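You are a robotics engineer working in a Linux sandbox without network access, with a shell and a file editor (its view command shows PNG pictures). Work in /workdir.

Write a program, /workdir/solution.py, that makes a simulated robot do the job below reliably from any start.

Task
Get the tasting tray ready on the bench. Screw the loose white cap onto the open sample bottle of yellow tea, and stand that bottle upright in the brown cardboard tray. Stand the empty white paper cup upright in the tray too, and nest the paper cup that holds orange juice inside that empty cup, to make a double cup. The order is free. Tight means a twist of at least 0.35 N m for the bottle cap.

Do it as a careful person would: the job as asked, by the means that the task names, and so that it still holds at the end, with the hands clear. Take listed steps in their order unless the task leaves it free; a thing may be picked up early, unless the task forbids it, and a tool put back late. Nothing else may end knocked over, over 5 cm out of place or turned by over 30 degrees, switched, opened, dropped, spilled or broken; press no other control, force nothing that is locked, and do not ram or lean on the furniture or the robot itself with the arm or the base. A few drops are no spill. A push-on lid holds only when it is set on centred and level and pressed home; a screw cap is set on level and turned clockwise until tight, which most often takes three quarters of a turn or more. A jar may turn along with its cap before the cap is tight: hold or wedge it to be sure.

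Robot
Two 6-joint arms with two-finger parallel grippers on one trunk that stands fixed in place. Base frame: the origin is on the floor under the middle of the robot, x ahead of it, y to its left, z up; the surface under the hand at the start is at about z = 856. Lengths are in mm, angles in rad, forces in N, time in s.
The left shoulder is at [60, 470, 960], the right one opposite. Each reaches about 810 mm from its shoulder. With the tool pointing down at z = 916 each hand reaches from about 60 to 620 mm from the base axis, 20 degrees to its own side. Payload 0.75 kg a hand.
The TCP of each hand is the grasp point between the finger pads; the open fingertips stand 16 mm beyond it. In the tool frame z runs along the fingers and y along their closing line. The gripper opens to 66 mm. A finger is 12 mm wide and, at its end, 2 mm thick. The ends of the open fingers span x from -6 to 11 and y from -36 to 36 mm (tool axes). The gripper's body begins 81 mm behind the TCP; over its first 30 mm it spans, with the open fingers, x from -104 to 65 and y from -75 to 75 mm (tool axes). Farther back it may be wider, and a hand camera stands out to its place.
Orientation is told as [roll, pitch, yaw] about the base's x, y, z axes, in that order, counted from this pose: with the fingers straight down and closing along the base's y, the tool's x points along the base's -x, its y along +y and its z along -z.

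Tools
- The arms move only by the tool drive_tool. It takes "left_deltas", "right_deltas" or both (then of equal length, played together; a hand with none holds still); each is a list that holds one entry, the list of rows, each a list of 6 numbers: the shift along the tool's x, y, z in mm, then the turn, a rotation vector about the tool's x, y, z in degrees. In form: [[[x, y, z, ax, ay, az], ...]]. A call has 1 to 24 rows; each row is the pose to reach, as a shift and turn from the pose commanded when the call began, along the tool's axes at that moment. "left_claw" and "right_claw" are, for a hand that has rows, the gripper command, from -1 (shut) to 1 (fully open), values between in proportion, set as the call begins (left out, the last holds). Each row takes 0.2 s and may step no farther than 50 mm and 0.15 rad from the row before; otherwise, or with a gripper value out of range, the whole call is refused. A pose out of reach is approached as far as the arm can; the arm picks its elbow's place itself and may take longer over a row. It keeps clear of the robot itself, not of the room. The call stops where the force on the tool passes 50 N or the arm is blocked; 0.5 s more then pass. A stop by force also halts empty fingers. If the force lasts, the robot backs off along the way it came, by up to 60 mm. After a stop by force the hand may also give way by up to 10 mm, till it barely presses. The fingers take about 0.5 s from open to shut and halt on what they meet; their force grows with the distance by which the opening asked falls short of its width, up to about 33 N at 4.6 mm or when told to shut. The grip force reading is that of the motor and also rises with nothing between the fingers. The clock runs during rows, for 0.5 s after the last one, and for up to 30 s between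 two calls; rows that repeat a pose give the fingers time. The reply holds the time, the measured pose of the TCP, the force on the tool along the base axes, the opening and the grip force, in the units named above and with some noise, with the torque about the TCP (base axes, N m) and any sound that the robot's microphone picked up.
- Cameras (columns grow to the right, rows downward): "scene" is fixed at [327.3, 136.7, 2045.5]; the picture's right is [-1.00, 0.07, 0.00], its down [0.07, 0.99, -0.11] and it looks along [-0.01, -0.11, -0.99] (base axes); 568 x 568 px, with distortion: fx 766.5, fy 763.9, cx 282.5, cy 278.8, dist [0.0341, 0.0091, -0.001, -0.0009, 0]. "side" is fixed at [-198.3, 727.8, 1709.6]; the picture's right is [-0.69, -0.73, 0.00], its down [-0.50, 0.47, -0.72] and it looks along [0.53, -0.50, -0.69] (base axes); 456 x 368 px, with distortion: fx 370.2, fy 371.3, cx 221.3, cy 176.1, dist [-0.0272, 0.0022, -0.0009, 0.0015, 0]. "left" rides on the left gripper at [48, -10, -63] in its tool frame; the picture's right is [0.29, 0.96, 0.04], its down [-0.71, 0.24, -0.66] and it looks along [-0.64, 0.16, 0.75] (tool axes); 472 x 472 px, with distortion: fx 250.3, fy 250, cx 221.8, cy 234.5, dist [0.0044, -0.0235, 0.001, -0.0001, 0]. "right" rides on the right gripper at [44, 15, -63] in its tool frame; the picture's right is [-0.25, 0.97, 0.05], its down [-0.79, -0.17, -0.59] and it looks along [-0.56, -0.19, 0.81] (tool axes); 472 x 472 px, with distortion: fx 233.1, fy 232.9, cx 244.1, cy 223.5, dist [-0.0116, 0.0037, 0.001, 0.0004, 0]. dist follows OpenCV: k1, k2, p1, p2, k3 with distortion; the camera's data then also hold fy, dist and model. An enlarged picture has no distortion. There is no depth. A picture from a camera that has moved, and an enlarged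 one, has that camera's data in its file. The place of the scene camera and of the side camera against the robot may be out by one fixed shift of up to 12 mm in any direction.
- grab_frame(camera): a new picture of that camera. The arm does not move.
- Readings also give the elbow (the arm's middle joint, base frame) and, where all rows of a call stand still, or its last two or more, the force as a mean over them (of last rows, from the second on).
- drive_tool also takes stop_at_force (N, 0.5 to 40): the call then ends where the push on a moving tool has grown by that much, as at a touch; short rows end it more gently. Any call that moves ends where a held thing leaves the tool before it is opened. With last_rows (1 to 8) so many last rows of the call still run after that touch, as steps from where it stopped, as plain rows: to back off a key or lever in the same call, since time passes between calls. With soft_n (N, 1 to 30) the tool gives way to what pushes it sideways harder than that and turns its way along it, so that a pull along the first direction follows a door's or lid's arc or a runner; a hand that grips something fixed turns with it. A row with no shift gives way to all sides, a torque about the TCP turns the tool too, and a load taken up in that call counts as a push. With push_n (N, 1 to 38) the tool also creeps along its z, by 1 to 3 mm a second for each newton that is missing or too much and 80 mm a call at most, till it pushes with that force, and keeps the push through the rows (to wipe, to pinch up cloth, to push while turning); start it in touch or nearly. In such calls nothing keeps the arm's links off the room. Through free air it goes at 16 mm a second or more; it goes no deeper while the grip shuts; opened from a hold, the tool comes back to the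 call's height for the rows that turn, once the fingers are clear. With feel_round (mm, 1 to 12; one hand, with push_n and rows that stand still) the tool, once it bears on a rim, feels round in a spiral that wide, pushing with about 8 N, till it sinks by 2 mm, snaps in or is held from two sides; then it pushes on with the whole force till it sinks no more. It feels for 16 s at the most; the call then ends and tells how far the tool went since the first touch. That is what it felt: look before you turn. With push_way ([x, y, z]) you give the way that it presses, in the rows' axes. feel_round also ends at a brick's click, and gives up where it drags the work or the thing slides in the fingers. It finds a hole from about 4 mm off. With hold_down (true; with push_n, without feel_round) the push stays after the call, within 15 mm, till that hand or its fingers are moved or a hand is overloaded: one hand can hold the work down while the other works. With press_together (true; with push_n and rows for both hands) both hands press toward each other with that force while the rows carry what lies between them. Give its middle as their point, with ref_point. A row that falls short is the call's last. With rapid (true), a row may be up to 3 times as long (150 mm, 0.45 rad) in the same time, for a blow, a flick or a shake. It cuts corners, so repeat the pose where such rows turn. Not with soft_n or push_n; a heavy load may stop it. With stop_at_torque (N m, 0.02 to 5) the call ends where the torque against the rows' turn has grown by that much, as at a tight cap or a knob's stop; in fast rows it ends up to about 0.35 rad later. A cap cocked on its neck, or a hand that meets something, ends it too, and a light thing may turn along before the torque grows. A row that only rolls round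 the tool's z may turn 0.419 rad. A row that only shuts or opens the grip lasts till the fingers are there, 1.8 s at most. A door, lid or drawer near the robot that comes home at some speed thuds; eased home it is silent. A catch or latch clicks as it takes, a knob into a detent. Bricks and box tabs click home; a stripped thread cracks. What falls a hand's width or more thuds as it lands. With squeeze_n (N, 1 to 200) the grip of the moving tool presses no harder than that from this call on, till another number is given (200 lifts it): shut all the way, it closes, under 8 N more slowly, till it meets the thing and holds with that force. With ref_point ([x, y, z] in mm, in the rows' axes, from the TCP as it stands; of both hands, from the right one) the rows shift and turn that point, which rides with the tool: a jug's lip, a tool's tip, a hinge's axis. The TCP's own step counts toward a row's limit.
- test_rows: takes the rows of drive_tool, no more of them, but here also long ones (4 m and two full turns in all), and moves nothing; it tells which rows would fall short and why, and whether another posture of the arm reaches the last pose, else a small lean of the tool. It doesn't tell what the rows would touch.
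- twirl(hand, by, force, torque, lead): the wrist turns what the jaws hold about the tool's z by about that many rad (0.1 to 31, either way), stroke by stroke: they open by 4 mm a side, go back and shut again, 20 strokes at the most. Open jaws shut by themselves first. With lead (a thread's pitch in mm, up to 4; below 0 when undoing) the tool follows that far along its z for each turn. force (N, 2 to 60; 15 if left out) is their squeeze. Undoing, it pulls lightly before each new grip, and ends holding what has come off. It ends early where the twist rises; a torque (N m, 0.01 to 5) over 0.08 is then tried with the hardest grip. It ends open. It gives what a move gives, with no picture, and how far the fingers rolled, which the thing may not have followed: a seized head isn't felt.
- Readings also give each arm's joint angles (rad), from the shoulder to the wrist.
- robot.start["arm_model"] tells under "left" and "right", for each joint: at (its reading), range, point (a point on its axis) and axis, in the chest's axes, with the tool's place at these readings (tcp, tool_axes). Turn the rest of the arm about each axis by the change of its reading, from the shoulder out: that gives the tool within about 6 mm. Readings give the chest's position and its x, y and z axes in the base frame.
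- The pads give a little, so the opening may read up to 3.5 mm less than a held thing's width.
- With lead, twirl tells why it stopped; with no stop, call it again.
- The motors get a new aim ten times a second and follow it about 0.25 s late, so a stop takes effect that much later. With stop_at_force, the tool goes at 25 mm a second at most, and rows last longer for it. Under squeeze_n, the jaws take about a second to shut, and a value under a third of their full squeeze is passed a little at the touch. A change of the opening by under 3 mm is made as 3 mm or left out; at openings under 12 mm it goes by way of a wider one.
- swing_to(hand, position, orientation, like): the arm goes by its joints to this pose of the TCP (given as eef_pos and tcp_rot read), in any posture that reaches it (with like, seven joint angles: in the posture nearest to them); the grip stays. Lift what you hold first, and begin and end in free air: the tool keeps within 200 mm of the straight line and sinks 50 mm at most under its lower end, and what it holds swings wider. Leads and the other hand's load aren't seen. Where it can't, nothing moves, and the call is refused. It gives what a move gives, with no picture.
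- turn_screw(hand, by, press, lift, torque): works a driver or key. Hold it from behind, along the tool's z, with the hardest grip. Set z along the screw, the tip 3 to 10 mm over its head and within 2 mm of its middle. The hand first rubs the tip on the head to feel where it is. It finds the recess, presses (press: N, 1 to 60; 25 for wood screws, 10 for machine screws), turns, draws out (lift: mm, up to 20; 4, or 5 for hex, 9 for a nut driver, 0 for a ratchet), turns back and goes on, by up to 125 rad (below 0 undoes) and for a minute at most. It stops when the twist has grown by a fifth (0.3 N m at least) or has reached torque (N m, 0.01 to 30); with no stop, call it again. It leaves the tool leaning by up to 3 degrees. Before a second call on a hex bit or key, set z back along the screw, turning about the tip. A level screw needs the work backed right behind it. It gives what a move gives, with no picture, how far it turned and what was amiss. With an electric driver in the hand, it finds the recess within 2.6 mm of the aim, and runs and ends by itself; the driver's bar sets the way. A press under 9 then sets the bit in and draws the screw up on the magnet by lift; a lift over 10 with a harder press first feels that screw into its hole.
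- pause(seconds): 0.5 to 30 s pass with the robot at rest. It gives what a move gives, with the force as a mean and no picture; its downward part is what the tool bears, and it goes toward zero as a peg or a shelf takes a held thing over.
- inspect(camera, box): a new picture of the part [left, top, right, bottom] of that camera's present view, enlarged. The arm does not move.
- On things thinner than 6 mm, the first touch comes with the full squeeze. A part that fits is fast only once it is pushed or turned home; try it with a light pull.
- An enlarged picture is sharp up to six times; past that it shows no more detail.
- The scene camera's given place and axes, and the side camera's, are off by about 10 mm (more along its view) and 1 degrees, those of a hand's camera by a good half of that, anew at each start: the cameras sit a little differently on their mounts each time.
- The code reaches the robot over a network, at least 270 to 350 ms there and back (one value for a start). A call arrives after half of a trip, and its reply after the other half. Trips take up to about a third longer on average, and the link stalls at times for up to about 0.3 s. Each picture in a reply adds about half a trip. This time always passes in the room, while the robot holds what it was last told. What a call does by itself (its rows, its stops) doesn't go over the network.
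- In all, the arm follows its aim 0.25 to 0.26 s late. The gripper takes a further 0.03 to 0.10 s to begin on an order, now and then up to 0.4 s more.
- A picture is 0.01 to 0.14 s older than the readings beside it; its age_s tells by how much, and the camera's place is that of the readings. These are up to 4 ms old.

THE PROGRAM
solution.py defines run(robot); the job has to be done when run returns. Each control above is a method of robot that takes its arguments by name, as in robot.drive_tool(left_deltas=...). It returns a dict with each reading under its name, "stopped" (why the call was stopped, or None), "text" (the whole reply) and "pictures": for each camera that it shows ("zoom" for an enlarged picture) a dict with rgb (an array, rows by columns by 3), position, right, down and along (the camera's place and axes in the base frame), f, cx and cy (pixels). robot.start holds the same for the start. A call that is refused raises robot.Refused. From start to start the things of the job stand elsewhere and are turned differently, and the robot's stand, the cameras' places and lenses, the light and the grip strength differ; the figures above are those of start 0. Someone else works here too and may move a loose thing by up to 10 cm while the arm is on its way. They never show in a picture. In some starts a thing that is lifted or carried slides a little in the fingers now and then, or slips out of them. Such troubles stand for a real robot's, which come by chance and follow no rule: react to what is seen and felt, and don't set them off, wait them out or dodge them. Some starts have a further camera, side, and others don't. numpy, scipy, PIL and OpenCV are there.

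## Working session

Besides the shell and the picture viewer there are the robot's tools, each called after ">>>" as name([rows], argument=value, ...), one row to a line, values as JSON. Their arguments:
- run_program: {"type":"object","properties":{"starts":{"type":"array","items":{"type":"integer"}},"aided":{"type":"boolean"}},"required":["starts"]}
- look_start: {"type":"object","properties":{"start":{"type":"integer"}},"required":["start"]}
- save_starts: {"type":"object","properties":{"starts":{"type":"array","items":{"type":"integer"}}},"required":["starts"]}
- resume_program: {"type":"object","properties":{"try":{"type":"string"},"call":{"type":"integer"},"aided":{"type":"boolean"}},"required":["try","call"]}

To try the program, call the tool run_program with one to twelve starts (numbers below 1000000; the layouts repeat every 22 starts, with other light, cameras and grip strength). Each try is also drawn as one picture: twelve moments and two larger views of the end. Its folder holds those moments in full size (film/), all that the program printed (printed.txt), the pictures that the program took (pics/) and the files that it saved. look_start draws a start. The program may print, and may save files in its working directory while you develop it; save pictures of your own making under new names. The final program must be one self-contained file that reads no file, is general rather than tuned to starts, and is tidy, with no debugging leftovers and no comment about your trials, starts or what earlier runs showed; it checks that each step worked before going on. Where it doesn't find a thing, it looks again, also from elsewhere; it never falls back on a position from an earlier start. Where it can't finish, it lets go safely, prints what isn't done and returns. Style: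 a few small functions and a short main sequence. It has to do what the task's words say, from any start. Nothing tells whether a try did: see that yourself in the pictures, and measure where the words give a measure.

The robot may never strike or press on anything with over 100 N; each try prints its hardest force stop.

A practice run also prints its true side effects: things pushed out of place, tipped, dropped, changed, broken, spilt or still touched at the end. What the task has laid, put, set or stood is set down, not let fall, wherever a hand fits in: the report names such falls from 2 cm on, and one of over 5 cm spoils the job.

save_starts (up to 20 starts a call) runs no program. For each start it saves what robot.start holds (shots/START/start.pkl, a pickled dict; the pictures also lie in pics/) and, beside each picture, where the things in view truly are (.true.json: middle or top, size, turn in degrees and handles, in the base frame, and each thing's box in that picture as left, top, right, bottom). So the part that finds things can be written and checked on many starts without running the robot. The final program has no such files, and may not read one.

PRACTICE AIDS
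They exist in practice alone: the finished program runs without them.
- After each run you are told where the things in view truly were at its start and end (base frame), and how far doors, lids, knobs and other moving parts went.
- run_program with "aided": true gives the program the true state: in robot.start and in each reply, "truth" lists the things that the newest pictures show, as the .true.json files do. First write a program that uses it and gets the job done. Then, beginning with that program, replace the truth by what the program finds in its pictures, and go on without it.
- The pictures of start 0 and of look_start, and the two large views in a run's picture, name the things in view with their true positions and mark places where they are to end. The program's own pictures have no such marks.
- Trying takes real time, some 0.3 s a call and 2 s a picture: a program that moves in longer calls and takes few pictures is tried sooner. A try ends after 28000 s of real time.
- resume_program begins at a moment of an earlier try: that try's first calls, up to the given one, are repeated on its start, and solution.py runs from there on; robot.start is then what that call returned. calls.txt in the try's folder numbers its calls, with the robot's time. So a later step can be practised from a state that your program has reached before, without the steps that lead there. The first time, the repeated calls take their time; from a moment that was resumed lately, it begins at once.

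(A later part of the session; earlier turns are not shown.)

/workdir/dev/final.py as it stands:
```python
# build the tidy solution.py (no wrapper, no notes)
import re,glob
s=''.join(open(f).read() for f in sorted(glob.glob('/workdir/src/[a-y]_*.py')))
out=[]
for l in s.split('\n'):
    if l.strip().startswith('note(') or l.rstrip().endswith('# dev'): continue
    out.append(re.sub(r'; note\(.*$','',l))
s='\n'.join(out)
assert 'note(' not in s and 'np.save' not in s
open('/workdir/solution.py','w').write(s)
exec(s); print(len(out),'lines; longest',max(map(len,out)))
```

```bash
cd /workdir && cat solution.py | head -5 && ls runs | tail -30
```

```text
def run(robot):
    print({k: v for k, v in robot.start.items() if k.startswith('right_') and 'joint' not in k})
069_start171
070_start101
071_start167
072_start167
073_start172
073_start173
073_start174
073_start175
073_start176
073_start177
073_start178
073_start179
073_start180
073_start181
073_start182
073_start183
074_start184
074_start185
074_start186
074_start187
074_start188
074_start189
074_start190
074_start191
074_start192
074_start193
074_start194
074_start195
075_start184
076_start184
```

```bash
cd /workdir && cat src/d_job.py
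```

```text
def measure_bench(bench, arms, views):
    """Calibrate the arms, and find the bench's height, by the cap that lies on it, and its front edge."""
    matches = calibrate(arms, views)
    note("matches", matches); np.save("err.npy", [arm.errors for arm in arms])
    require(matches > 300, "the pictures did not fit together")
    top = best_circle(views, CAP, WORK_MIDDLE + (ROUGH_BENCH + CAP.mark) * UP, WORK_REACH, 2, (-12, -4, 4, 12))[0]
    top, vote = best_circle(views[::2], CAP, top, 8, 0.5, np.arange(-7, 7.1, 0.5))
    note("level vote %.2f" % vote)
    require(vote > CAP.sure, "the cap was not found")
    bench.level = top[2] - CAP.mark
    bench.front = find_front(views, bench.level)


def look_around(bench, arms, outward):
    """Find the tray and the things anew."""
    def spot(thing):
        foot = find(bench, views, thing, WORK_MIDDLE, WORK_REACH, thing.sure, (0, -2.5, 2.5))
        if foot is not None:
            bench.feet[thing] = foot
        return foot is not None

    bench.feet.clear()
    views = survey(arms, outward)
    if bench.front is None:
        measure_bench(bench, arms, views)
    bench.tray = find_tray(views, bench.level)
    note(bench.level, np.array(bench.front) * [100, 1], bench.tray[0], bench.tray[2])
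    loose_cap = spot(CAP)
    bottle_and_cap = (not loose_cap and spot(CAPPED)) or (spot(BOTTLE) and loose_cap)
    cups = spot(DOUBLE) or all([spot(EMPTY), spot(JUICE)])
    require(bottle_and_cap and cups, "not all things were found")


def locate(bench, arm, thing, sure=0.31):
    """Look again, from close by, where a thing stands."""
    foot = find(bench, [arm.look()], thing, bench.feet[thing], 14, sure)
    require(foot is not None, f"the {thing.name} is not where it was expected")
    note("moved", foot - bench.feet[thing])
    bench.feet[thing] = foot
    return foot


def travel(bench, arm, place, axes):
    """Up, across and down."""
    here, now = arm.pose()
    way = plan_way(bench, arm, place, axes)
    if way[0][0][2] > here[2] + 2:
        arm.lift(way[0][0][2] - here[2])
        if arm.load:
            check_load(arm)
    if Rotation.from_matrix(now.T @ axes).magnitude() > 2.1 and abs(arm["joint angles"][-1]) > 1:
        arm.roll(0, 8 if arm.load else 23)
    for corner in way[1:]:
        arm.move(*corner, 15 if arm.load else 25)
    if way[-1][0][2] > place[2] + 2:
        arm.nudge(*way[-1], (3, 3, 10))
    if arm.load: arm.look()  # dev
    arm.move(place, axes, 10)


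def park(bench, arm):
    place = np.array([280, 360 * arm.sign, bench.level + 235])
    if np.linalg.norm(arm.pose()[0] - place) > 50:
        travel(bench, arm, place, arm.facing(place, 0))


def above(thing, foot, axes):
    """Where the hand waits over a thing."""
    return grip_place(thing, foot, axes) + (thing.height - thing.hold + 45) * UP


def pick(bench, arm, thing, axes):
    travel(bench, arm, above(thing, bench.feet[thing], axes), axes)
    arm.approach(grip_place(thing, locate(bench, arm, thing), axes), axes, (38, 22, 8))
    arm.look()  # dev
    arm.grip(thing)
    if thing in BOTTLES:  # fingers that could snap shut would knock over a bottle that slips out
        arm.drive(STILL, (arm["grip_width"] - 6.5) / 33 - 1)
    if thing not in BOTTLES: arm.look()  # dev
    note("offset", arm.pose()[1].T @ (bench.feet[thing] + thing.hold * UP - arm.pose()[0]))
    arm.load, arm.taken_with, arm.label = thing, axes, None
    arm.sag = (grip_place(thing, bench.feet[thing], axes) - arm.pose()[0])[2]
    check_load(arm)
    arm.lift(30)
    check_load(arm)
    if thing not in BOTTLES: arm.look()  # dev


def settle_cup(arm, level, axes):
    """Sink to `level` without pressing, which would wedge the cups askew."""
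    for tries_left in (2, 1, 0):
        arm.call("pause", seconds=5)
        for _ in range(6):
            here = arm.pose()[0]
            if here[2] < level + 1.2 or arm.has_landed():
                break
            arm.move(here + 0.65 * (level - here[2]) * UP, axes, 1.5)
        if not (arm.has_landed() and tries_left):
            break
        level = max(level, (level + arm.pose()[0][2]) / 2 + 1)
        arm.lift(16)


def ease_open(arm):
    """Open in small steps, and let the juice calm down each time. Its sloshing rocks light cups till they tip over."""
    claw = arm["grip_width"] / 33 - 1
    for wider in np.linspace(claw, 1, int((1 - claw) / 0.095) + 1)[1:]:
        arm.call("pause", seconds=8)
        arm.drive(STILL, wider)


def lower(arm, foot, axes, stops=()):
    """Set down what the hand carries, and draw the hand off it."""
    thing = arm.load
    place = grip_place(thing, foot, axes) + (1 - arm.sag) * UP
    if thing in (JUICE, DOUBLE):
        arm.approach(place + 16 * UP, axes, stops, slack=(1.5, 1.5, 5))
        settle_cup(arm, place[2] + 1, axes)
    else:
        arm.approach(place, axes, (20, 6), slack=(1.5, 1.5, 1))
    arm.check_grip(thing)
    arm.look()  # dev
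    if thing in (JUICE, DOUBLE):
        ease_open(arm)
    arm.release()
    arm.move(above(thing, foot, axes) + 10 * UP, axes, 8)


def put(bench, arm, foot, axes):
    thing = arm.load
    travel(bench, arm, grip_place(thing, foot, axes) + 30 * UP, axes)
    lower(arm, foot, axes)
    bench.feet[thing] = foot
    bench.fallen.discard(thing)
    locate(bench, arm, thing)


def carry(bench, arm, thing, goal):
    """Take a thing to `goal`. One that slides in the fingers is put back and gripped anew."""
    for _ in range(5):
        take, leave = plan_carry(bench, arm, thing, goal, 85 if bench.outside_tray(goal) < 0 else 45)
        try:
            pick(bench, arm, thing, take)
            return put(bench, arm, goal, leave)
        except Slid:
            note("TROUBLE slid")
            put(bench, arm, bench.feet[thing], take)
    raise Unfinished(f"the {thing.name} kept sliding in the fingers")


def nest(bench, arm):
    take, leave = plan_carry(bench, arm, JUICE, bench.feet[EMPTY] + NESTED * UP, 75, EMPTY)
    pick(bench, arm, JUICE, take)
    aside = 40 * unit(leave[:, 0] * LEVEL) - 65 * leave[:, 1]  # so that the one cup does not hide the other
    travel(bench, arm, grip_place(JUICE, bench.feet[EMPTY], leave) + 95 * UP + aside, leave)
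    foot = locate(bench, arm, EMPTY)
    arm.move(grip_place(JUICE, foot, leave) + 95 * UP, leave, 10)
    lower(arm, foot + NESTED * UP, leave, (46, 32))
    del bench.feet[EMPTY], bench.feet[JUICE]
    bench.feet[DOUBLE] = foot
    locate(bench, arm, DOUBLE)


def steady(bench, right, bottle):
    """Hold the standing bottle by its body."""
    axes = right.facing(bench.feet[bottle], 45)
    travel(bench, right, bench.feet[bottle] + 215 * UP - 70 * unit(axes[:, 2] * LEVEL), axes)
    place = locate(bench, right, bottle) + STEADY_HEIGHT * UP
    axes = plan_steady(bench, right, bench.feet[bottle])[1]
    start = place - STEADY_RUN * axes[:, 2]
    right.swing(start + 90 * UP - 40 * axes[:, 2], axes)
    right.move(start + 50 * UP, axes, 10)
    right.move(start, axes, 6)
    right.nudge(start, axes, (2, 2, 3))
    right.approach(place, axes, (36, 20, 7), axes[:, 2], (1.5, 1.5, 4))
    right.grip(bottle)


def leave_bottle(bench, right):
    place, axes = right.pose()
    right.move(place + 45 * UP, axes, 8)
    right.move(place + 100 * UP - (STEADY_RUN + 40) * axes[:, 2], axes, 12)
    place = np.array([300, -150, bench.level + 240])
    right.swing(place, right.facing(place, 20))


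WOUND = 150  # degrees by which the wrist is wound back before a stroke
TWIST = 0.48  # N m over the thread's drag


def find_thread(left, on_rim):
    """Push lightly. While the cap rests on the rim, circle and turn it, backwards first, till it drops or catches."""
    left.drive(STILL * 8, push_n=5)
    part = np.linspace(0, 1, 25)[1:]
    for radius in (3, 4, 3.5, 5, 4.5, 6):
        x, y, z = (on_rim - left.pose()[0]) @ left.reading()[1]
        left.look()  # dev
        note('sunk', x, y, z)
        if z < -7:
            return True
        circle = 2 * radius * np.sqrt(part * (1 - part)) * np.exp(1j * (8 * part + 2 * radius))
        rolls = 170 * part * np.sign(left["joint angles"][-1] - 1)
        rows = np.c_[x + circle.real, y + circle.imag, np.zeros((24, 3)), rolls]
        if left.drive(rows, push_n=5, stop_at_torque=0.25)["stopped"]:
            return True
    return left.pose()[0][2] < on_rim[2] - 5


def seat_cap(bench, left, wound):
    """Look at the neck from two sides, and lower the cap over it."""
    axes = turn(180 * UP) @ wound
    over = grip_place(CAP, bench.feet[BOTTLE] + (BOTTLE.height + 35) * UP, axes)
    aside = 20 * axes[:, 0]  # so that the cap does not hide the neck
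    travel(bench, left, over + aside, wound)
    first = locate(bench, left, BOTTLE, sure=0.2)  # from here, only half of the neck's ring shows
    left.roll(WOUND - 180, 13)
    left.move(over - aside, axes, 10)
    second = locate(bench, left, BOTTLE, sure=0.2)
    require(np.linalg.norm(first - second) < 8, "the two looks at the neck did not agree")
    bench.feet[BOTTLE] = (first + second) / 2
    on_rim = grip_place(CAP, bench.feet[BOTTLE] + (BOTTLE.height - left.sag) * UP, axes)
    left.approach(on_rim + 3 * UP, axes, (24, 7), slack=(0.7, 0.7, 2.5))
    left.check_grip(CAP)
    require(find_thread(left, on_rim), "the cap did not go onto the neck")
    del bench.feet[CAP]
    bench.feet[CAPPED], left.load = bench.feet.pop(BOTTLE), None


def regrip_cap(left, place):
    """Let go gently, wind the wrist back and grip again."""
    left.drive(STILL * 2, -1, squeeze_n=4)
    left.release()
    left.roll(WOUND)
    left.nudge(place, left.pose()[1], (1.2, 1.2, 3))
    left.grip(CAP)


def ease_tight(left):
    """Turn on in small steps till the twist is well over the thread's drag, or stays that high while the pads slip."""
    twists = []
    for _ in range(16):
        left.drive([[0, 0, 0, 0, 0, 2.5]] * 2)
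        twists.append(left["wrist_torque"][2])
        if twists[-1] > min(twists) + TWIST:
            return True
    return min(twists[-8:]) > TWIST


def screw_down(left, place):
    """Run the cap down stroke by stroke. A stroke's stop springs back, so the last degrees are eased in."""
    for _ in range(6):
        left.look()  # dev
        stopped = left.roll(-WOUND, 13, push_n=4, stop_at_torque=0.4)["stopped"]
        regrip_cap(left, place)
        if stopped and ease_tight(left):
            left.look()  # dev
            return
    raise Unfinished("the cap did not come tight")


def double_cups(bench, left, right):
    outer = DOUBLE if DOUBLE in bench.feet else EMPTY
    if not bench.in_tray(outer):
        carry(bench, right, outer, plan_tray(bench, left, right)[0])
    if outer is EMPTY:
        nest(bench, right)


def lay_out(bench, left, right, bottle):
    """Stand the bottle where both hands reach it, and the cap where it can be taken from straight above."""
    if bottle is BOTTLE and crowds_cap(bench, left):
        carry(bench, left, BOTTLE, plan_meeting(bench, left, right, BOTTLE, shun_cap=1000))
    meeting = plan_meeting(bench, left, right, bottle)
    if bottle is BOTTLE and (np.linalg.norm(meeting - bench.feet[CAP]) < 110 or
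                             best_swivel(bench, left, CAP, bench.feet[CAP], 0, 80, BOTTLE)[0] > 1.5):
        carry(bench, left, CAP, plan_aside(bench, left, meeting))
    if np.linalg.norm(meeting - bench.feet[bottle]) > 0:
        carry(bench, left, bottle, meeting)


def close_bottle(bench, left, right):
    bottle = CAPPED if CAPPED in bench.feet else BOTTLE
    lay_out(bench, left, right, bottle)
    if bottle is BOTTLE:
        pick(bench, left, CAP, best_swivel(bench, left, CAP, bench.feet[CAP], 0, 80)[1])
    park(bench, left)
    steady(bench, right, bottle)
    axes = left.facing(bench.feet[bottle], 0, WOUND)
    on_neck = (CAPPED.height - CAP.height) * UP
    if bottle is BOTTLE:
        seat_cap(bench, left, axes)
    else:
        travel(bench, left, above(CAPPED, bench.feet[CAPPED], axes), axes)
        left.approach(grip_place(CAP, locate(bench, left, CAPPED) + on_neck, axes), axes, (22, 8))
        left.grip(CAP)
    screw_down(left, grip_place(CAP, bench.feet[CAPPED] + on_neck, axes))
    bench.tight = True


def stand_bottle(bench, left, right):
    require(bench.tight, "its cap is not tight")
    carry(bench, left, CAPPED, plan_tray(bench, left, right)[1])


def clear_hands(bench, arms):
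    """Let go and draw both hands back. What one still carries goes back to where it was taken."""
    for arm in arms:
        if arm.load and not arm.holds(arm.load):
            bench.fallen.add(arm.load)
            bench.feet[arm.load], arm.load = bench.ground(arm.pose()[0]), None
        if not arm.load:
            arm.release()
        if arm.pose()[1][2, 2] > -0.3:  # only the hand round the bottle lies level
            leave_bottle(bench, arm)
        if arm.load in (None, CAP):
            park(bench, arm)
    for arm in arms:
        if arm.load:
            put(bench, arm, bench.feet[arm.load], arm.taken_with)
            park(bench, arm)


STEPS = [("the cap is not tight on the bottle", lambda bench: bench.tight, close_bottle),
         ("the bottle does not stand in the tray", lambda bench: bench.in_tray(CAPPED), stand_bottle),
         ("the cups are not doubled in the tray", lambda bench: bench.in_tray(DOUBLE), double_cups)]


def tried(action, *args):
    try:
        action(*args)
    except Unfinished as trouble:
        print("setback:", trouble); note("TROUBLE", trouble)
        return False
    return True


def work(bench, arms):
    """Look, and do the steps that are still missing, till a look shows them all done."""
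    failed = []
    for _ in range(12):
        for outward in (0, 60, 30):  # what is missing is sought from elsewhere
            if tried(look_around, bench, arms, outward):
                break
        to_do = [step for _, done, step in STEPS if not done(bench) and failed.count(step) < 4]
        if not (to_do and bench.feet):
            return
        for step in to_do:
            worked = tried(step, bench, *arms)
            if not any(tried(clear_hands, bench, arms) for _ in range(3)):
                return
            if not worked:
                failed.append(step)
                break


def run(robot):
    readings, bench = dict(robot.start), Bench()
    arms = [Arm(robot, side, readings) for side in ("left", "right")]
    work(bench, arms)
    for arm in arms:
        if arm.load:
            place, axes = arm.pose()
            tried(lower, arm, bench.ground(place), axes)
    for missing, done, _ in STEPS:
        if not done(bench):
            print("not done:", missing)
```

```bash
cd /workdir && cp solution.py dev/stub.py && python dev/final.py && cmp solution.py dev/final_v3.py && cat src/a_head.py && sed -n '200,260p' runs/074_start184/calls.txt && ls runs/074_start184 runs/074_start184/pics | head -120
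```

```text
1005 lines; longest 120
"""Get the tasting tray ready: cap the sample bottle, stand it in the tray, and double the cups there.

The hands first look around and calibrate their joints and cameras from those pictures.
All places below are in that calibrated frame, in mm.
"""
from dataclasses import dataclass, replace
from itertools import combinations, product

import cv2
import numpy as np
from scipy.optimize import least_squares
from scipy.spatial.transform import Rotation

UP = np.array([0.0, 0.0, 1.0])
LEVEL = 1 - UP
STILL = [[0] * 6]
FINGERS_DOWN = np.diag([-1.0, 1.0, -1.0])
JOINTS = [0, 1, 3, 4, 5, 6]  # the readings that belong to real joints
ARM_LENGTH, HAND_LENGTH = 606.0, 200.0  # shoulder to wrist, wrist to TCP
ROUGH_BENCH = 860.0
# Likely size of an arm's errors: joint zeros (deg), camera shift (mm), camera turn (deg).
ERROR_SIZE = np.array([1, .4, .5, 2.5, 1.5, 2, 6, 4, 6, .35, .35, .01])
# Where the left hand looks around (the right one mirrors it): x, y, height, lean, tilt, yaw.
SURVEY = [(290, 340, 290, 0, 0, -20), (390, 340, 250, 10, 20, 15), (450, 260, 230, 0, 0, -55),
          (440, 160, 230, -10, 25, -25), (350, 140, 260, 0, 5, 0), (290, 150, 220, 15, 40, -15),
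          (270, 240, 230, -10, 15, 25), (350, 270, 230, 0, 45, -45), (340, 230, 270, 10, -10, -35),
          (300, 320, 220, -15, 15, -70), (260, 370, 260, 0, 30, -25)]


class Unfinished(Exception):
    """A step could not be done."""


class Slid(Unfinished):
    """The load has moved in the fingers."""


def require(condition, trouble, kind=Unfinished):
    if not condition:
        raise kind(trouble)


def excess(value, limit, scale):
    return (np.maximum(value - limit, 0) / scale) ** 2


def unit(v):
    return v / np.linalg.norm(v, axis=-1, keepdims=True)


def turn(degrees):
    return Rotation.from_rotvec(degrees, degrees=True).as_matrix()


def attitude(lean, tilt, yaw):
    """Tool axes for fingers that point `tilt` degrees from straight down, towards `yaw`."""
    return Rotation.from_euler("xyz", [lean, -tilt, yaw], degrees=True).as_matrix() @ FINGERS_DOWN


class View:
    """A picture of a hand camera, with the camera's place and axes."""

    def __init__(self, arm, picture):
        self.arm, self.rgb, self.joints = arm, picture["rgb"], arm.joint_lines()
        self.lens = np.array([[picture["f"], 0, picture["cx"]],
                              [0, picture.get("fy", picture["f"]), picture["cy"]], [0, 0, 1]])
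        self.dist = np.array(picture.get("dist", np.zeros(5)), float)
        self.read = (np.array(picture["position"]), np.array([picture[k] for k in ("right", "down", "along")]).T)
        self.tool_axes = arm.reading()[1]
        self.correct(arm.errors)

    def correct(self, errors):
        place = self.read[0] + self.tool_axes @ errors[6:9]
        axes = turn(self.tool_axes @ errors[9:]) @ self.read[1]
        self.place, self.axes = corrected(place, axes, self.joints, errors)

    def rays(self, pixels):
        flat = cv2.undistortPoints(pixels.reshape(-1, 1, 2), self.lens, self.dist)[:, 0]
        return unit(np.c_[flat, np.ones(len(flat))])

    def pixels(self, points):
        q = ((points - self.place) @ self.axes).astype(np.float32)
        depth = np.maximum(q[..., 2], 1e-3)
        x, y = np.clip(q[..., 0] / depth, -9, 9), np.clip(q[..., 1] / depth, -9, 9)
        k1, k2, p1, p2, k3 = self.dist.tolist()
        r = np.minimum(x * x + y * y, 2.0)
        gain = 1 + r * (k1 + r * (k2 + r * k3)) + 2 * (p1 * y + p2 * x)
        flat = np.stack([x * gain + p2 * r, y * gain + p1 * r], -1)
        return flat * np.float32(self.lens.diagonal()[:2]) + np.float32(self.lens[:2, 2])


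def corrected(place, axes, joints, errors):
    """Where a pose on the hand truly is, given the errors of the joints' zeros."""
    spins = turn(joints[1] * errors[:6, None])
    for point, spin in zip(joints[0][::-1], spins[::-1]):
        place, axes = spin @ (place - point) + point, spin @ axes
    return place, axes


class Arm:
    """One arm, moved by its calibrated pose. Both arms share the newest readings."""

    def __init__(self, robot, side, readings):
        self.robot, self.side, self.readings = robot, side, readings
        self.model = robot.start["arm_model"][side]
        self.shoulder = self.joint_lines()[0][1]
        self.sign = np.sign(self.shoulder[1])
        self.errors = np.zeros(len(ERROR_SIZE))
        self.pull = np.zeros(6)  # where each motor stands in its joint's play, from -1 to 1
        self.load, self.taken_with = None, None  # what the hand carries, and the tool axes that it was taken with
        self.sag, self.label = 0, None  # how much lower than meant it was gripped, and how it last looked

    def __getitem__(self, name):
        return np.array(self.readings[f"{self.side}_{name}"])

    def reading(self):
        return self["eef_pos"], Rotation.from_euler("xyz", self["tcp_rot"]).as_matrix() @ FINGERS_DOWN

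    def pose(self):
        return corrected(*self.reading(), self.joint_lines(), self.errors)

    def joint_lines(self):
        """A point on each joint's axis, and that axis, from the shoulder out."""
        spin, shift, points, axes = np.eye(3), np.array(self.readings["chest position"]), [], []
        for j in JOINTS:
            points.append(spin @ self.model["point"][j] + shift)
            axes.append(unit(spin @ self.model["axis"][j]))
            more = turn(axes[-1] * np.degrees(self["joint angles"][j] - self.model["at"][j]))
            spin, shift = more @ spin, more @ (shift - points[-1]) + points[-1]
        return np.array(points), np.array(axes)

    def facing(self, place, tilt, swivel=0):
        """Tool axes for fingers that point `tilt` degrees from straight down, `swivel` degrees off the arm's line."""
        out = place - self.shoulder
        return attitude(0, tilt, np.degrees(np.arctan2(out[1], out[0])) + swivel)

    def strain(self, place, axes, bend=1):
        """Above 0 where a pose stretches the arm far, or doesn't bend the wrist down (1) or up (-1)."""
        out = place - HAND_LENGTH * axes[:, 2] - self.shoulder
        stretch = np.linalg.norm(out)
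        dip = np.arccos(min(stretch / ARM_LENGTH, 1)) - np.arcsin(out[2] / stretch)
        under_forearm = -np.cos(dip) * UP - np.sin(dip) * unit(out * LEVEL)
        return excess(stretch, 545, 12) + excess(0.25, bend * under_forearm @ axes[:, 2], 0.06)

    def call(self, tool, **args):
        try:
            reply = getattr(self.robot, tool)(**args)
        except self.robot.Refused as refusal:
            raise Unfinished(f"the {self.side} arm refused a move ({refusal})") from refusal
        self.readings.update(reply)
        return reply

    def effects(self):
        """How each joint shifts (mm) and turns (deg) the tool, per rad."""
        points, lines = self.joint_lines()
        return np.c_[np.cross(lines, self["eef_pos"] - points), np.degrees(lines)].T

    def in_joints(self, step):
        return np.linalg.lstsq(self.effects(), step, rcond=0.003)[0]

    def play(self):
        """Half of the turn that each joint has to be told before it reverses. The shoulder's grows with the reach."""
        reach = np.linalg.norm((self.joint_lines()[0][4] - self.shoulder) * LEVEL)
        return np.array([4.5, 13 + 0.053 * reach, 15.5, 3, 8.5, 4]) / 2000

    def step_to(self, place, axes, start=None):
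        here, now = start or self.pose()
        return np.r_[place - here, Rotation.from_matrix(axes @ now.T).as_rotvec(degrees=True)]

    def spare_shoulder(self, step):
        """The nearest step in which the shoulder, which sticks most, stays still. The wrist leans instead."""
        effects, weights = np.delete(self.effects(), 1, 1), np.repeat([1, 0.3], 3)
        return effects @ np.linalg.lstsq(effects * weights[:, None], step * weights, rcond=0.01)[0]

    def rows(self, step, pace):
        """Rows that take up the joints' play and ease along a straight step, at about `pace` mm a row."""
        count = int(np.ceil(max(np.linalg.norm(step[:3]) / pace, np.linalg.norm(step[3:]) / 5.5, 2)))
        along = np.arange(1, min(count, 24) + 1)[:, None] / min(count, 24)
        turns = self.in_joints(step)
        take_up = self.effects() @ ((np.sign(turns) - self.pull) * self.play() * (np.abs(turns) > 0.001))
        steps = take_up + step * along ** 2 * (3 - 2 * along) * min(1, 24 / count)
        return (steps.reshape(-1, 3) @ self.reading()[1]).reshape(-1, 6)

    def drive(self, rows, claw=None, **options):
        options[f"{self.side}_deltas"] = [np.asarray(rows, float).tolist()]
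        if claw is not None:
            options[f"{self.side}_claw"] = float(claw)
        before, (here, axes) = self["joint angles"], self.reading()
        shift, spin = np.reshape(rows[-1], (2, 3)) @ axes.T
        reply = self.call("drive_tool", **options)
        told = np.sign(self.in_joints(np.r_[shift, spin]))
        followed = told * (self["joint angles"] - before)[JOINTS] > 0.004
        short = self.in_joints(self.step_to(here + shift, turn(spin) @ axes, self.reading()))
        self.pull = np.where(followed, told, np.clip(self.pull + short / self.play(), -1, 1))
        return reply

    def follow(self, rows):
        stopped = self.drive(rows)["stopped"]
        require(not stopped, f"the {self.side} hand was held up ({stopped})")

    def move(self, place, axes, pace=25):
        for _ in range(4):
            step = self.step_to(place, axes)
            rows = self.rows(step if abs(self.in_joints(step)[1]) > 0.008 else self.spare_shoulder(step), pace)
            self.follow(rows)
            if len(rows) < 24:
                break
        require(np.linalg.norm(self.pose()[0] - place) < 45, f"the {self.side} hand could not reach its goal")

    def nudge(self, place, axes, slack=(0.8, 0.8, 1.5)):
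        """Take up what the soft joints have left of a move."""
        for _ in range(6):
            step = self.step_to(place, axes)
            if (np.abs(step[:3]) < slack).all() or self.has_landed():
                break
            step[np.abs(step) < np.r_[np.multiply(slack, 0.5), 1, 1, 1]] = 0
            self.follow(self.rows(self.spare_shoulder(step), 3))

    def approach(self, place, axes, stops, way=-UP, slack=(0.8, 0.8, 1.5)):
        """Ease the last stretch along `way`, getting back on the line at `stops` mm before the end."""
        for short in stops:
            if not self.has_landed():
                self.move(place - short * way, axes, 6)
                self.nudge(place - way * ((place - self.pose()[0]) @ way), axes, (1.5, 1.5, 3))
        if not self.has_landed():
            self.move(place, axes, 3)
            self.nudge(place, axes, slack)

    def lift(self, height):
        place, axes = self.pose()
        self.move(place + height * UP, axes, 8)

    def roll(self, to, pace=23, **options):
        """Turn the hand about its own axis till the last joint reads `to` degrees; less is clockwise."""
        by = np.degrees(self["joint angles"][-1]) - to
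        count = min(24, int(abs(by) / pace) + 1)
        return self.drive(np.linspace(0, [0, 0, 0, 0, 0, by], count + 1)[1:], **options)

    def swing(self, place, axes):
        """Go by the joints, for ways on which the wrist passes through straight."""
        like = self["joint angles"] * [1, 1, 1, 1, 0, 0, 0]
        angles = Rotation.from_matrix(axes @ FINGERS_DOWN).as_euler("xyz")
        self.call("swing_to", hand=self.side, position=place.tolist(), orientation=angles.tolist(), like=like.tolist())

    def holds(self, thing):
        slack = thing in BOTTLES and self["grip_force"] < 4
        return thing.widths[0] < self["grip_width"] < thing.widths[1] and not slack

    def has_landed(self):
        """Whether the load bears on something. It does so early where it has slid in the fingers."""
        return self.load and (self["force"][2] > 16 or self["grip_force"] > 1.2 * self.load.squeeze)

    def check_grip(self, thing):
        require(self.holds(thing), f"the {thing.name} is not in the {self.side} hand")

    def grip(self, thing):
        self.drive(STILL * 4, -1, squeeze_n=thing.squeeze)
        self.check_grip(thing)

    def release(self):
        """Open the hand. Where something halts the fingers, rise a little and try again."""
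        for _ in range(3):
            self.drive(STILL, 1)
            if self["grip_width"] > 62:
                self.load = None
                return
            self.lift(5)
        raise Unfinished(f"the {self.side} hand did not open")

    def look(self):
        return View(self, self.robot.grab_frame(camera=self.side)["pictures"][self.side])


def survey(arms, outward=0):
    """Look at the bench from many poses with both hands."""
    views = []
    for x, y, height, lean, tilt, yaw in SURVEY:
        rows = [arm.rows(arm.step_to(np.array([x, (y + outward) * arm.sign, ROUGH_BENCH + height]),
                                     attitude(lean * arm.sign, tilt, yaw * arm.sign)), 28) for arm in arms]
        count = min(24, max(map(len, rows)) + 1)
        arms[0].call("drive_tool", **{f"{arm.side}_deltas": [np.pad(r, ((0, count - len(r)), (0, 0)), "edge").tolist()]
                                      for arm, r in zip(arms, rows)})
        views += [arm.look() for arm in arms]
    return views


def match_features(views):
    """For each feature seen in two views: the views' numbers, its number in the first, and both rays in camera axes."""
    sift = cv2.SIFT_create(1500, contrastThreshold=0.02, enable_precise_upscale=True)
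    spots, looks, pairs, rays = [], [], [], []
    for view in views:
        keys, codes = sift.detectAndCompute(cv2.cvtColor(view.rgb, cv2.COLOR_RGB2GRAY), None)
        spots.append(np.array([key.pt for key in keys]))
        looks.append(np.sqrt(codes / codes.sum(1, keepdims=True)))
    for i, j in combinations(range(len(views)), 2):
        unlike = 1 - looks[i] @ looks[j].T
        best, two = unlike.argmin(1), np.partition(unlike, 1, axis=1)
        good = (unlike.argmin(0)[best] == np.arange(len(best))) & (two[:, 0] < 0.6 * two[:, 1])
        good &= np.linalg.norm(spots[i] - spots[j][best], axis=1) > 4  # the fingers never move in the picture
        if good.any():
            pairs += [(i, j, feature) for feature in np.flatnonzero(good)]
            rays.append(np.stack([views[i].rays(spots[i][good]), views[j].rays(spots[j][best[good]])], 1))
    return np.array(pairs), np.vstack(rays)


def calibrate(arms, views):
    """Find the errors of both arms that make all rays to the same feature meet. Returns how many matches agree."""
    pairs, rays = match_features(views)

    def misses(guess, pooled):
        for arm, errors in zip(arms, guess.reshape(2, -1)):
            arm.errors = errors * ERROR_SIZE
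        for view in views:
            view.correct(view.arm.errors)
        places = np.array([view.place for view in views])
        first, second = np.einsum("nkij,nkj->kni", np.array([view.axes for view in views])[pairs[:, :2]], rays)
        base = places[pairs[:, 0]] - places[pairs[:, 1]]
        apart, sweep = np.cross(second, first), np.cross(base, second)
        group = pairs[:, 2] * len(views) + pairs[:, 0] if pooled else np.arange(len(pairs))
        nearness = np.bincount(group, (apart * sweep).sum(1))[group] / np.bincount(group, (sweep ** 2).sum(1))[group]
        return unit(first + np.clip(nearness, 0, 0.01)[:, None] * base) - second

    def costs(guess, scale, pooled):
        miss = misses(guess, pooled) / scale
        size = (miss ** 2).sum(1, keepdims=True) + 1e-12
        return np.r_[(miss * np.sqrt(np.log1p(size) / size)).ravel(), guess]

    guess = np.zeros(2 * len(ERROR_SIZE))
    for scale, pooled in ((0.05, False), (0.012, False), (0.003, False), (0.005, True), (0.002, True)):
        near = np.linalg.norm(misses(guess, pooled), axis=1) < 5 * scale
        pairs, rays = pairs[near], rays[near]
        guess = least_squares(costs, guess, args=(scale, pooled), max_nfev=8).x
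    return np.sum(np.linalg.norm(misses(guess, True), axis=1) < 0.003)
200 376.9 s drive_tool
201 378.2 s drive_tool
202 380.3 s drive_tool
203 382.8 s drive_tool
204 383.1 s grab_frame
205 386.0 s drive_tool
206 387.3 s drive_tool
207 387.7 s grab_frame
208 389.3 s drive_tool
209 390.8 s drive_tool
210 392.2 s drive_tool
211 393.7 s drive_tool
212 396.9 s drive_tool
213 398.5 s drive_tool
214 401.9 s drive_tool
215 403.7 s drive_tool
216 404.1 s grab_frame
217 406.8 s drive_tool
218 408.1 s drive_tool
219 409.6 s drive_tool
220 413.0 s drive_tool
221 414.3 s drive_tool
222 420.2 s pause
223 422.5 s drive_tool
224 423.8 s drive_tool
225 432.6 s pause
226 434.2 s drive_tool
227 443.1 s pause
228 445.1 s drive_tool
229 454.0 s pause
230 455.6 s drive_tool
231 464.5 s pause
232 465.6 s drive_tool
233 474.4 s pause
234 476.0 s drive_tool
235 484.9 s pause
236 486.5 s drive_tool
237 495.4 s pause
238 496.5 s drive_tool
239 505.4 s pause
240 506.9 s drive_tool
241 508.0 s drive_tool
242 510.5 s drive_tool
243 510.9 s grab_frame
244 512.2 s drive_tool
245 513.2 s drive_tool
246 517.1 s drive_tool
247 518.4 s drive_tool
248 520.0 s drive_tool
249 520.4 s grab_frame
250 520.9 s grab_frame
251 523.9 s drive_tool
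252 524.3 s grab_frame
253 524.8 s grab_frame
254 528.9 s drive_tool
255 529.2 s grab_frame
256 529.8 s grab_frame
257 532.7 s drive_tool
258 533.0 s grab_frame
259 533.6 s grab_frame
260 536.2 s drive_tool
runs/074_start184:
calls.txt
film
film.png
pics
printed.txt
solution.py

runs/074_start184/pics:
000_left.json
000_left.png
000_right.json
000_right.png
000_scene.json
000_scene.png
000_side.json
000_side.png
002_left.json
002_left.png
003_right.json
003_right.png
006_left.json
006_left.png
007_right.json
007_right.png
009_left.json
009_left.png
011_right.json
011_right.png
013_left.json
013_left.png
014_right.json
014_right.png
017_left.json
017_left.png
018_right.json
018_right.png
020_left.json
020_left.png
021_right.json
021_right.png
024_left.json
024_left.png
025_right.json
025_right.png
027_left.json
027_left.png
029_right.json
029_right.png
031_left.json
031_left.png
032_right.json
032_right.png
035_left.json
035_left.png
036_right.json
036_right.png
039_left.json
039_left.png
040_right.json
040_right.png
044_left.json
044_left.png
062_left.json
062_left.png
067_left.json
067_left.png
075_left.json
075_left.png
078_left.json
078_left.png
089_left.json
089_left.png
092_left.json
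092_left.png
106_right.json
106_right.png
120_left.json
120_left.png
123_left.json
123_left.png
165_left.json
165_left.png
175_left.json
175_left.png
177_left.json
177_left.png
185_left.json
185_left.png
188_left.json
188_left.png
198_left.json
198_left.png
200_left.json
200_left.png
202_left.json
202_left.png
212_left.json
212_left.png
220_right.json
220_right.png
238_right.json
238_right.png
241_right.json
241_right.png
251_right.json
251_right.png
282_right.json
282_right.png
288_left.json
288_left.png
289_right.json
289_right.png
291_left.json
291_left.png
292_right.json
292_right.png
294_left.json
294_left.png
295_right.json
```

```bash
cd /workdir && cp dev/stub.py solution.py && cat src/c_plan.py
```

```text
# The open hand in slices across the tool's z: z, least x, greatest x, half width along y.
HAND_SLICES = [(16, -6, 6, 39), (-10, -11, 11, 46), (-35, -17, 17, 53), (-60, -21, 21, 58), (-60, 20, 58, 28),
               (-75, 20, 70, 28), (-81, -18, 18, 77), (-100, -104, 0, 28), (-140, -104, 30, 30), (-200, -30, 30, 35)]
HAND = np.array([(x, y, z) for z, low, high, half in HAND_SLICES
                 for x in np.linspace(low, high, 4) for y in np.linspace(-half, half, 7)])
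SWIVELS, TILTS = range(-90, 91, 15), range(0, 51, 5)
STEADY_HEIGHT, STEADY_TILT, STEADY_RUN = 90.0, 83.0, 65.0  # how the right hand comes to the bottle's body


class Feet(dict):
    def __missing__(self, thing):
        raise Unfinished(f"the {thing.name} was not found")


class Bench:
    """Where everything was last seen, and the room that this leaves."""

    def __init__(self):
        self.level, self.front, self.tray, self.feet, self.tight = ROUGH_BENCH, None, None, Feet(), False
        self.fallen = set()  # what has slipped out of a hand, and has to be set down properly yet

    def outside_tray(self, points):
        middle, axes, half = self.tray
        beyond = np.abs((points - middle) @ axes) - half
        return np.linalg.norm(np.maximum(beyond, 0), axis=-1) + np.minimum(beyond.max(-1), 0)

    def ground(self, points):
        """The points of the bench or the tray's floor under these points."""
        return points * LEVEL + (self.level + TRAY_FLOOR * (self.outside_tray(points) < 0))[..., None] * UP

    def in_tray(self, thing):
        return thing in set(self.feet) - self.fallen and self.outside_tray(self.feet[thing]) < 0

    def gap(self, points, *but):
        """How far the points keep from the tray's walls and from the things, `but` for some."""
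        gaps = [np.maximum(np.abs(self.outside_tray(points)) - 3, points[..., 2] - self.level - TRAY_RIM - 5)]
        for thing, foot in self.feet.items():
            if thing not in but:
                off = points - foot
                gaps.append(np.maximum(np.hypot(off[..., 0], off[..., 1]) - thing.radius, off[..., 2] - thing.height))
        return np.min(gaps)

    def trouble(self, arm, place, axes, *but, bend=1):
        return arm.strain(place, axes, bend) + excess(14, self.gap(place + HAND @ axes.T, *but), 4)

    def free_spots(self, thing):
        """Places on the bench, in front of the left arm, where the thing has room to stand."""
        spots = level_grid(np.array([360, 150, self.level]), (140, 230), 10).reshape(-1, 3)
        room = np.minimum(spots[:, 0] - np.polyval(self.front, spots[:, 1]) - 8, self.outside_tray(spots))
        spots = [spot for spot in spots[room > thing.radius + 18] if self.gap(spot, thing, CAP) > thing.radius + 15]
        require(spots, f"there is no room for the {thing.name}")
        return spots


def grip_place(thing, foot, axes):
    return foot + thing.hold * UP - thing.ahead * axes[:, 2]


def plan_way(bench, arm, place, axes):
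    """The poses at the corners of the lowest way across with room for hand and load. The open bottle may go round."""
    (here, now), load = arm.pose(), arm.load
    parts = np.linspace(0, 1, 17)[:, None]
    frames = now @ turn(parts * Rotation.from_matrix(now.T @ axes).as_rotvec(degrees=True))
    body = HAND @ frames.transpose(0, 2, 1)
    if load:
        rim = turn(np.arange(0, 360, 30)[:, None] * UP) @ [load.radius, 0, -load.hold - load.ahead]
        body = np.concatenate([body, np.tile(rim, (len(parts), 1, 1))], 1)
    bows = sorted(np.arange(-4, 5) / 10, key=abs) if load is BOTTLE else [0]
    for level, bow in product(min(here[2], place[2]) + np.arange(0, 220, 5), bows):
        start, end = (np.r_[point[:2], max(point[2], level)] for point in (here, place))
        way = start + parts * (end - start) + bow * np.minimum(2 - np.abs(4 * parts - 2), 1) * np.cross(end - start, UP)
        if bench.gap(way[:, None] + body - 10 * UP, load) > 14:
            break
    note("way", level - min(here[2], place[2]), bow)
    return [(way[i], frames[i]) for i in ((0, 4, 12, 16) if bow else (0, 16))]


def best_swivel(bench, arm, thing, foot, tilt, lift, *but):
    """The least trouble of gripping a thing at `foot` and lifting it, and the tool axes for that."""
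    def trouble(swivel):
        axes = arm.facing(foot, tilt, swivel)
        place = grip_place(thing, foot, axes)
        return bench.trouble(arm, place, axes, thing, *but) + arm.strain(place + lift * UP, axes) + abs(swivel) / 90

    swivel = min(SWIVELS, key=trouble)
    return trouble(swivel), arm.facing(foot, tilt, swivel)


def plan_carry(bench, arm, thing, goal, lift, *but):
    """Tool axes for taking a thing and for setting it down, with one tilt, so that it stays upright."""
    plans = []
    for tilt in TILTS:
        (first, take), (second, leave) = (best_swivel(bench, arm, thing, foot, tilt, lift, *skip)
                                          for foot, skip in ((bench.feet[thing], ()), (goal, but)))
        plans.append((first + second + abs(tilt - 15) / 30, take, leave))
    return min(plans, key=lambda plan: plan[0])[1:]


def plan_tray(bench, left, right):
    """Places in the tray for the cups and for the bottle: apart, and each as near its arm as may be."""
    spots = level_grid(bench.tray[0] + TRAY_FLOOR * UP, 90, 4).reshape(-1, 3)
    cups, bottles = (np.array([bench.feet[thing] for thing in things if bench.in_tray(thing)] or
                              spots[bench.outside_tray(spots) < -margin])
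                     for things, margin in (((EMPTY, DOUBLE), 48), ((CAPPED,), 45)))
    far = [np.linalg.norm((places - arm.shoulder) * LEVEL, axis=1) for places, arm in ((cups, right), (bottles, left))]
    crowded = excess(105, np.linalg.norm(cups[:, None] - bottles, axis=2), 0.5)
    cost = excess(far[0], 520, 30)[:, None] + excess(far[1], 520, 30) + crowded
    i, j = np.unravel_index(cost.argmin(), cost.shape)
    return cups[i], bottles[j]


def plan_steady(bench, right, foot):
    """The least trouble of sliding the right hand round a bottle at `foot`, and the tool axes for that."""
    def trouble(axes):
        way = [foot + STEADY_HEIGHT * UP - back * axes[:, 2] for back in (0, STEADY_RUN / 2, STEADY_RUN)]
        return max(bench.trouble(right, place, axes, BOTTLE, CAPPED, CAP, bend=-1) for place in way)

    choices = [(trouble(axes) + abs(swivel) / 40, axes)
               for swivel in (0, -15, -30) for axes in [right.facing(foot, STEADY_TILT, swivel)]]
    return min(choices, key=lambda choice: choice[0])


def crowds_cap(bench, left):
    """Whether the open bottle may be hiding the cap, or leaves the hand no room to take it."""
    def trouble(*but):
        return min(best_swivel(bench, left, CAP, bench.feet[CAP], tilt, 45, *but)[0] for tilt in TILTS)

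    return CAP not in bench.feet or trouble() > trouble(BOTTLE) + 4


def plan_meeting(bench, left, right, bottle, shun_cap=0.7):
    """A place for the bottle where the right hand can hold it and the left one can turn its cap."""
    def trouble(spot):
        above = left.strain(spot + 200 * UP, FINGERS_DOWN)
        cap_in_way = bottle is BOTTLE and np.linalg.norm(spot - bench.feet.get(CAP, bench.feet[BOTTLE])) < 110
        way = np.linalg.norm(spot - bench.feet[bottle])
        return plan_steady(bench, right, spot)[0] + above + shun_cap * cap_in_way + way / 300 + 0.5 * (way > 0)

    return min(bench.free_spots(bottle) + [bench.feet[bottle]], key=trouble)


def plan_aside(bench, left, meeting):
    """A place for the cap, out of the bottle's way and easy to reach from straight above."""
    def trouble(spot):
        near = min(np.linalg.norm(spot - meeting), np.linalg.norm(spot - bench.feet[BOTTLE]) + 30)
        way = np.linalg.norm(spot - bench.feet[CAP])
        return (left.strain(spot + 200 * UP, FINGERS_DOWN) + excess(135, near, 10) +
                excess(70, bench.outside_tray(spot), 10) + way / 300)

    return min(bench.free_spots(CAP), key=trouble)
```

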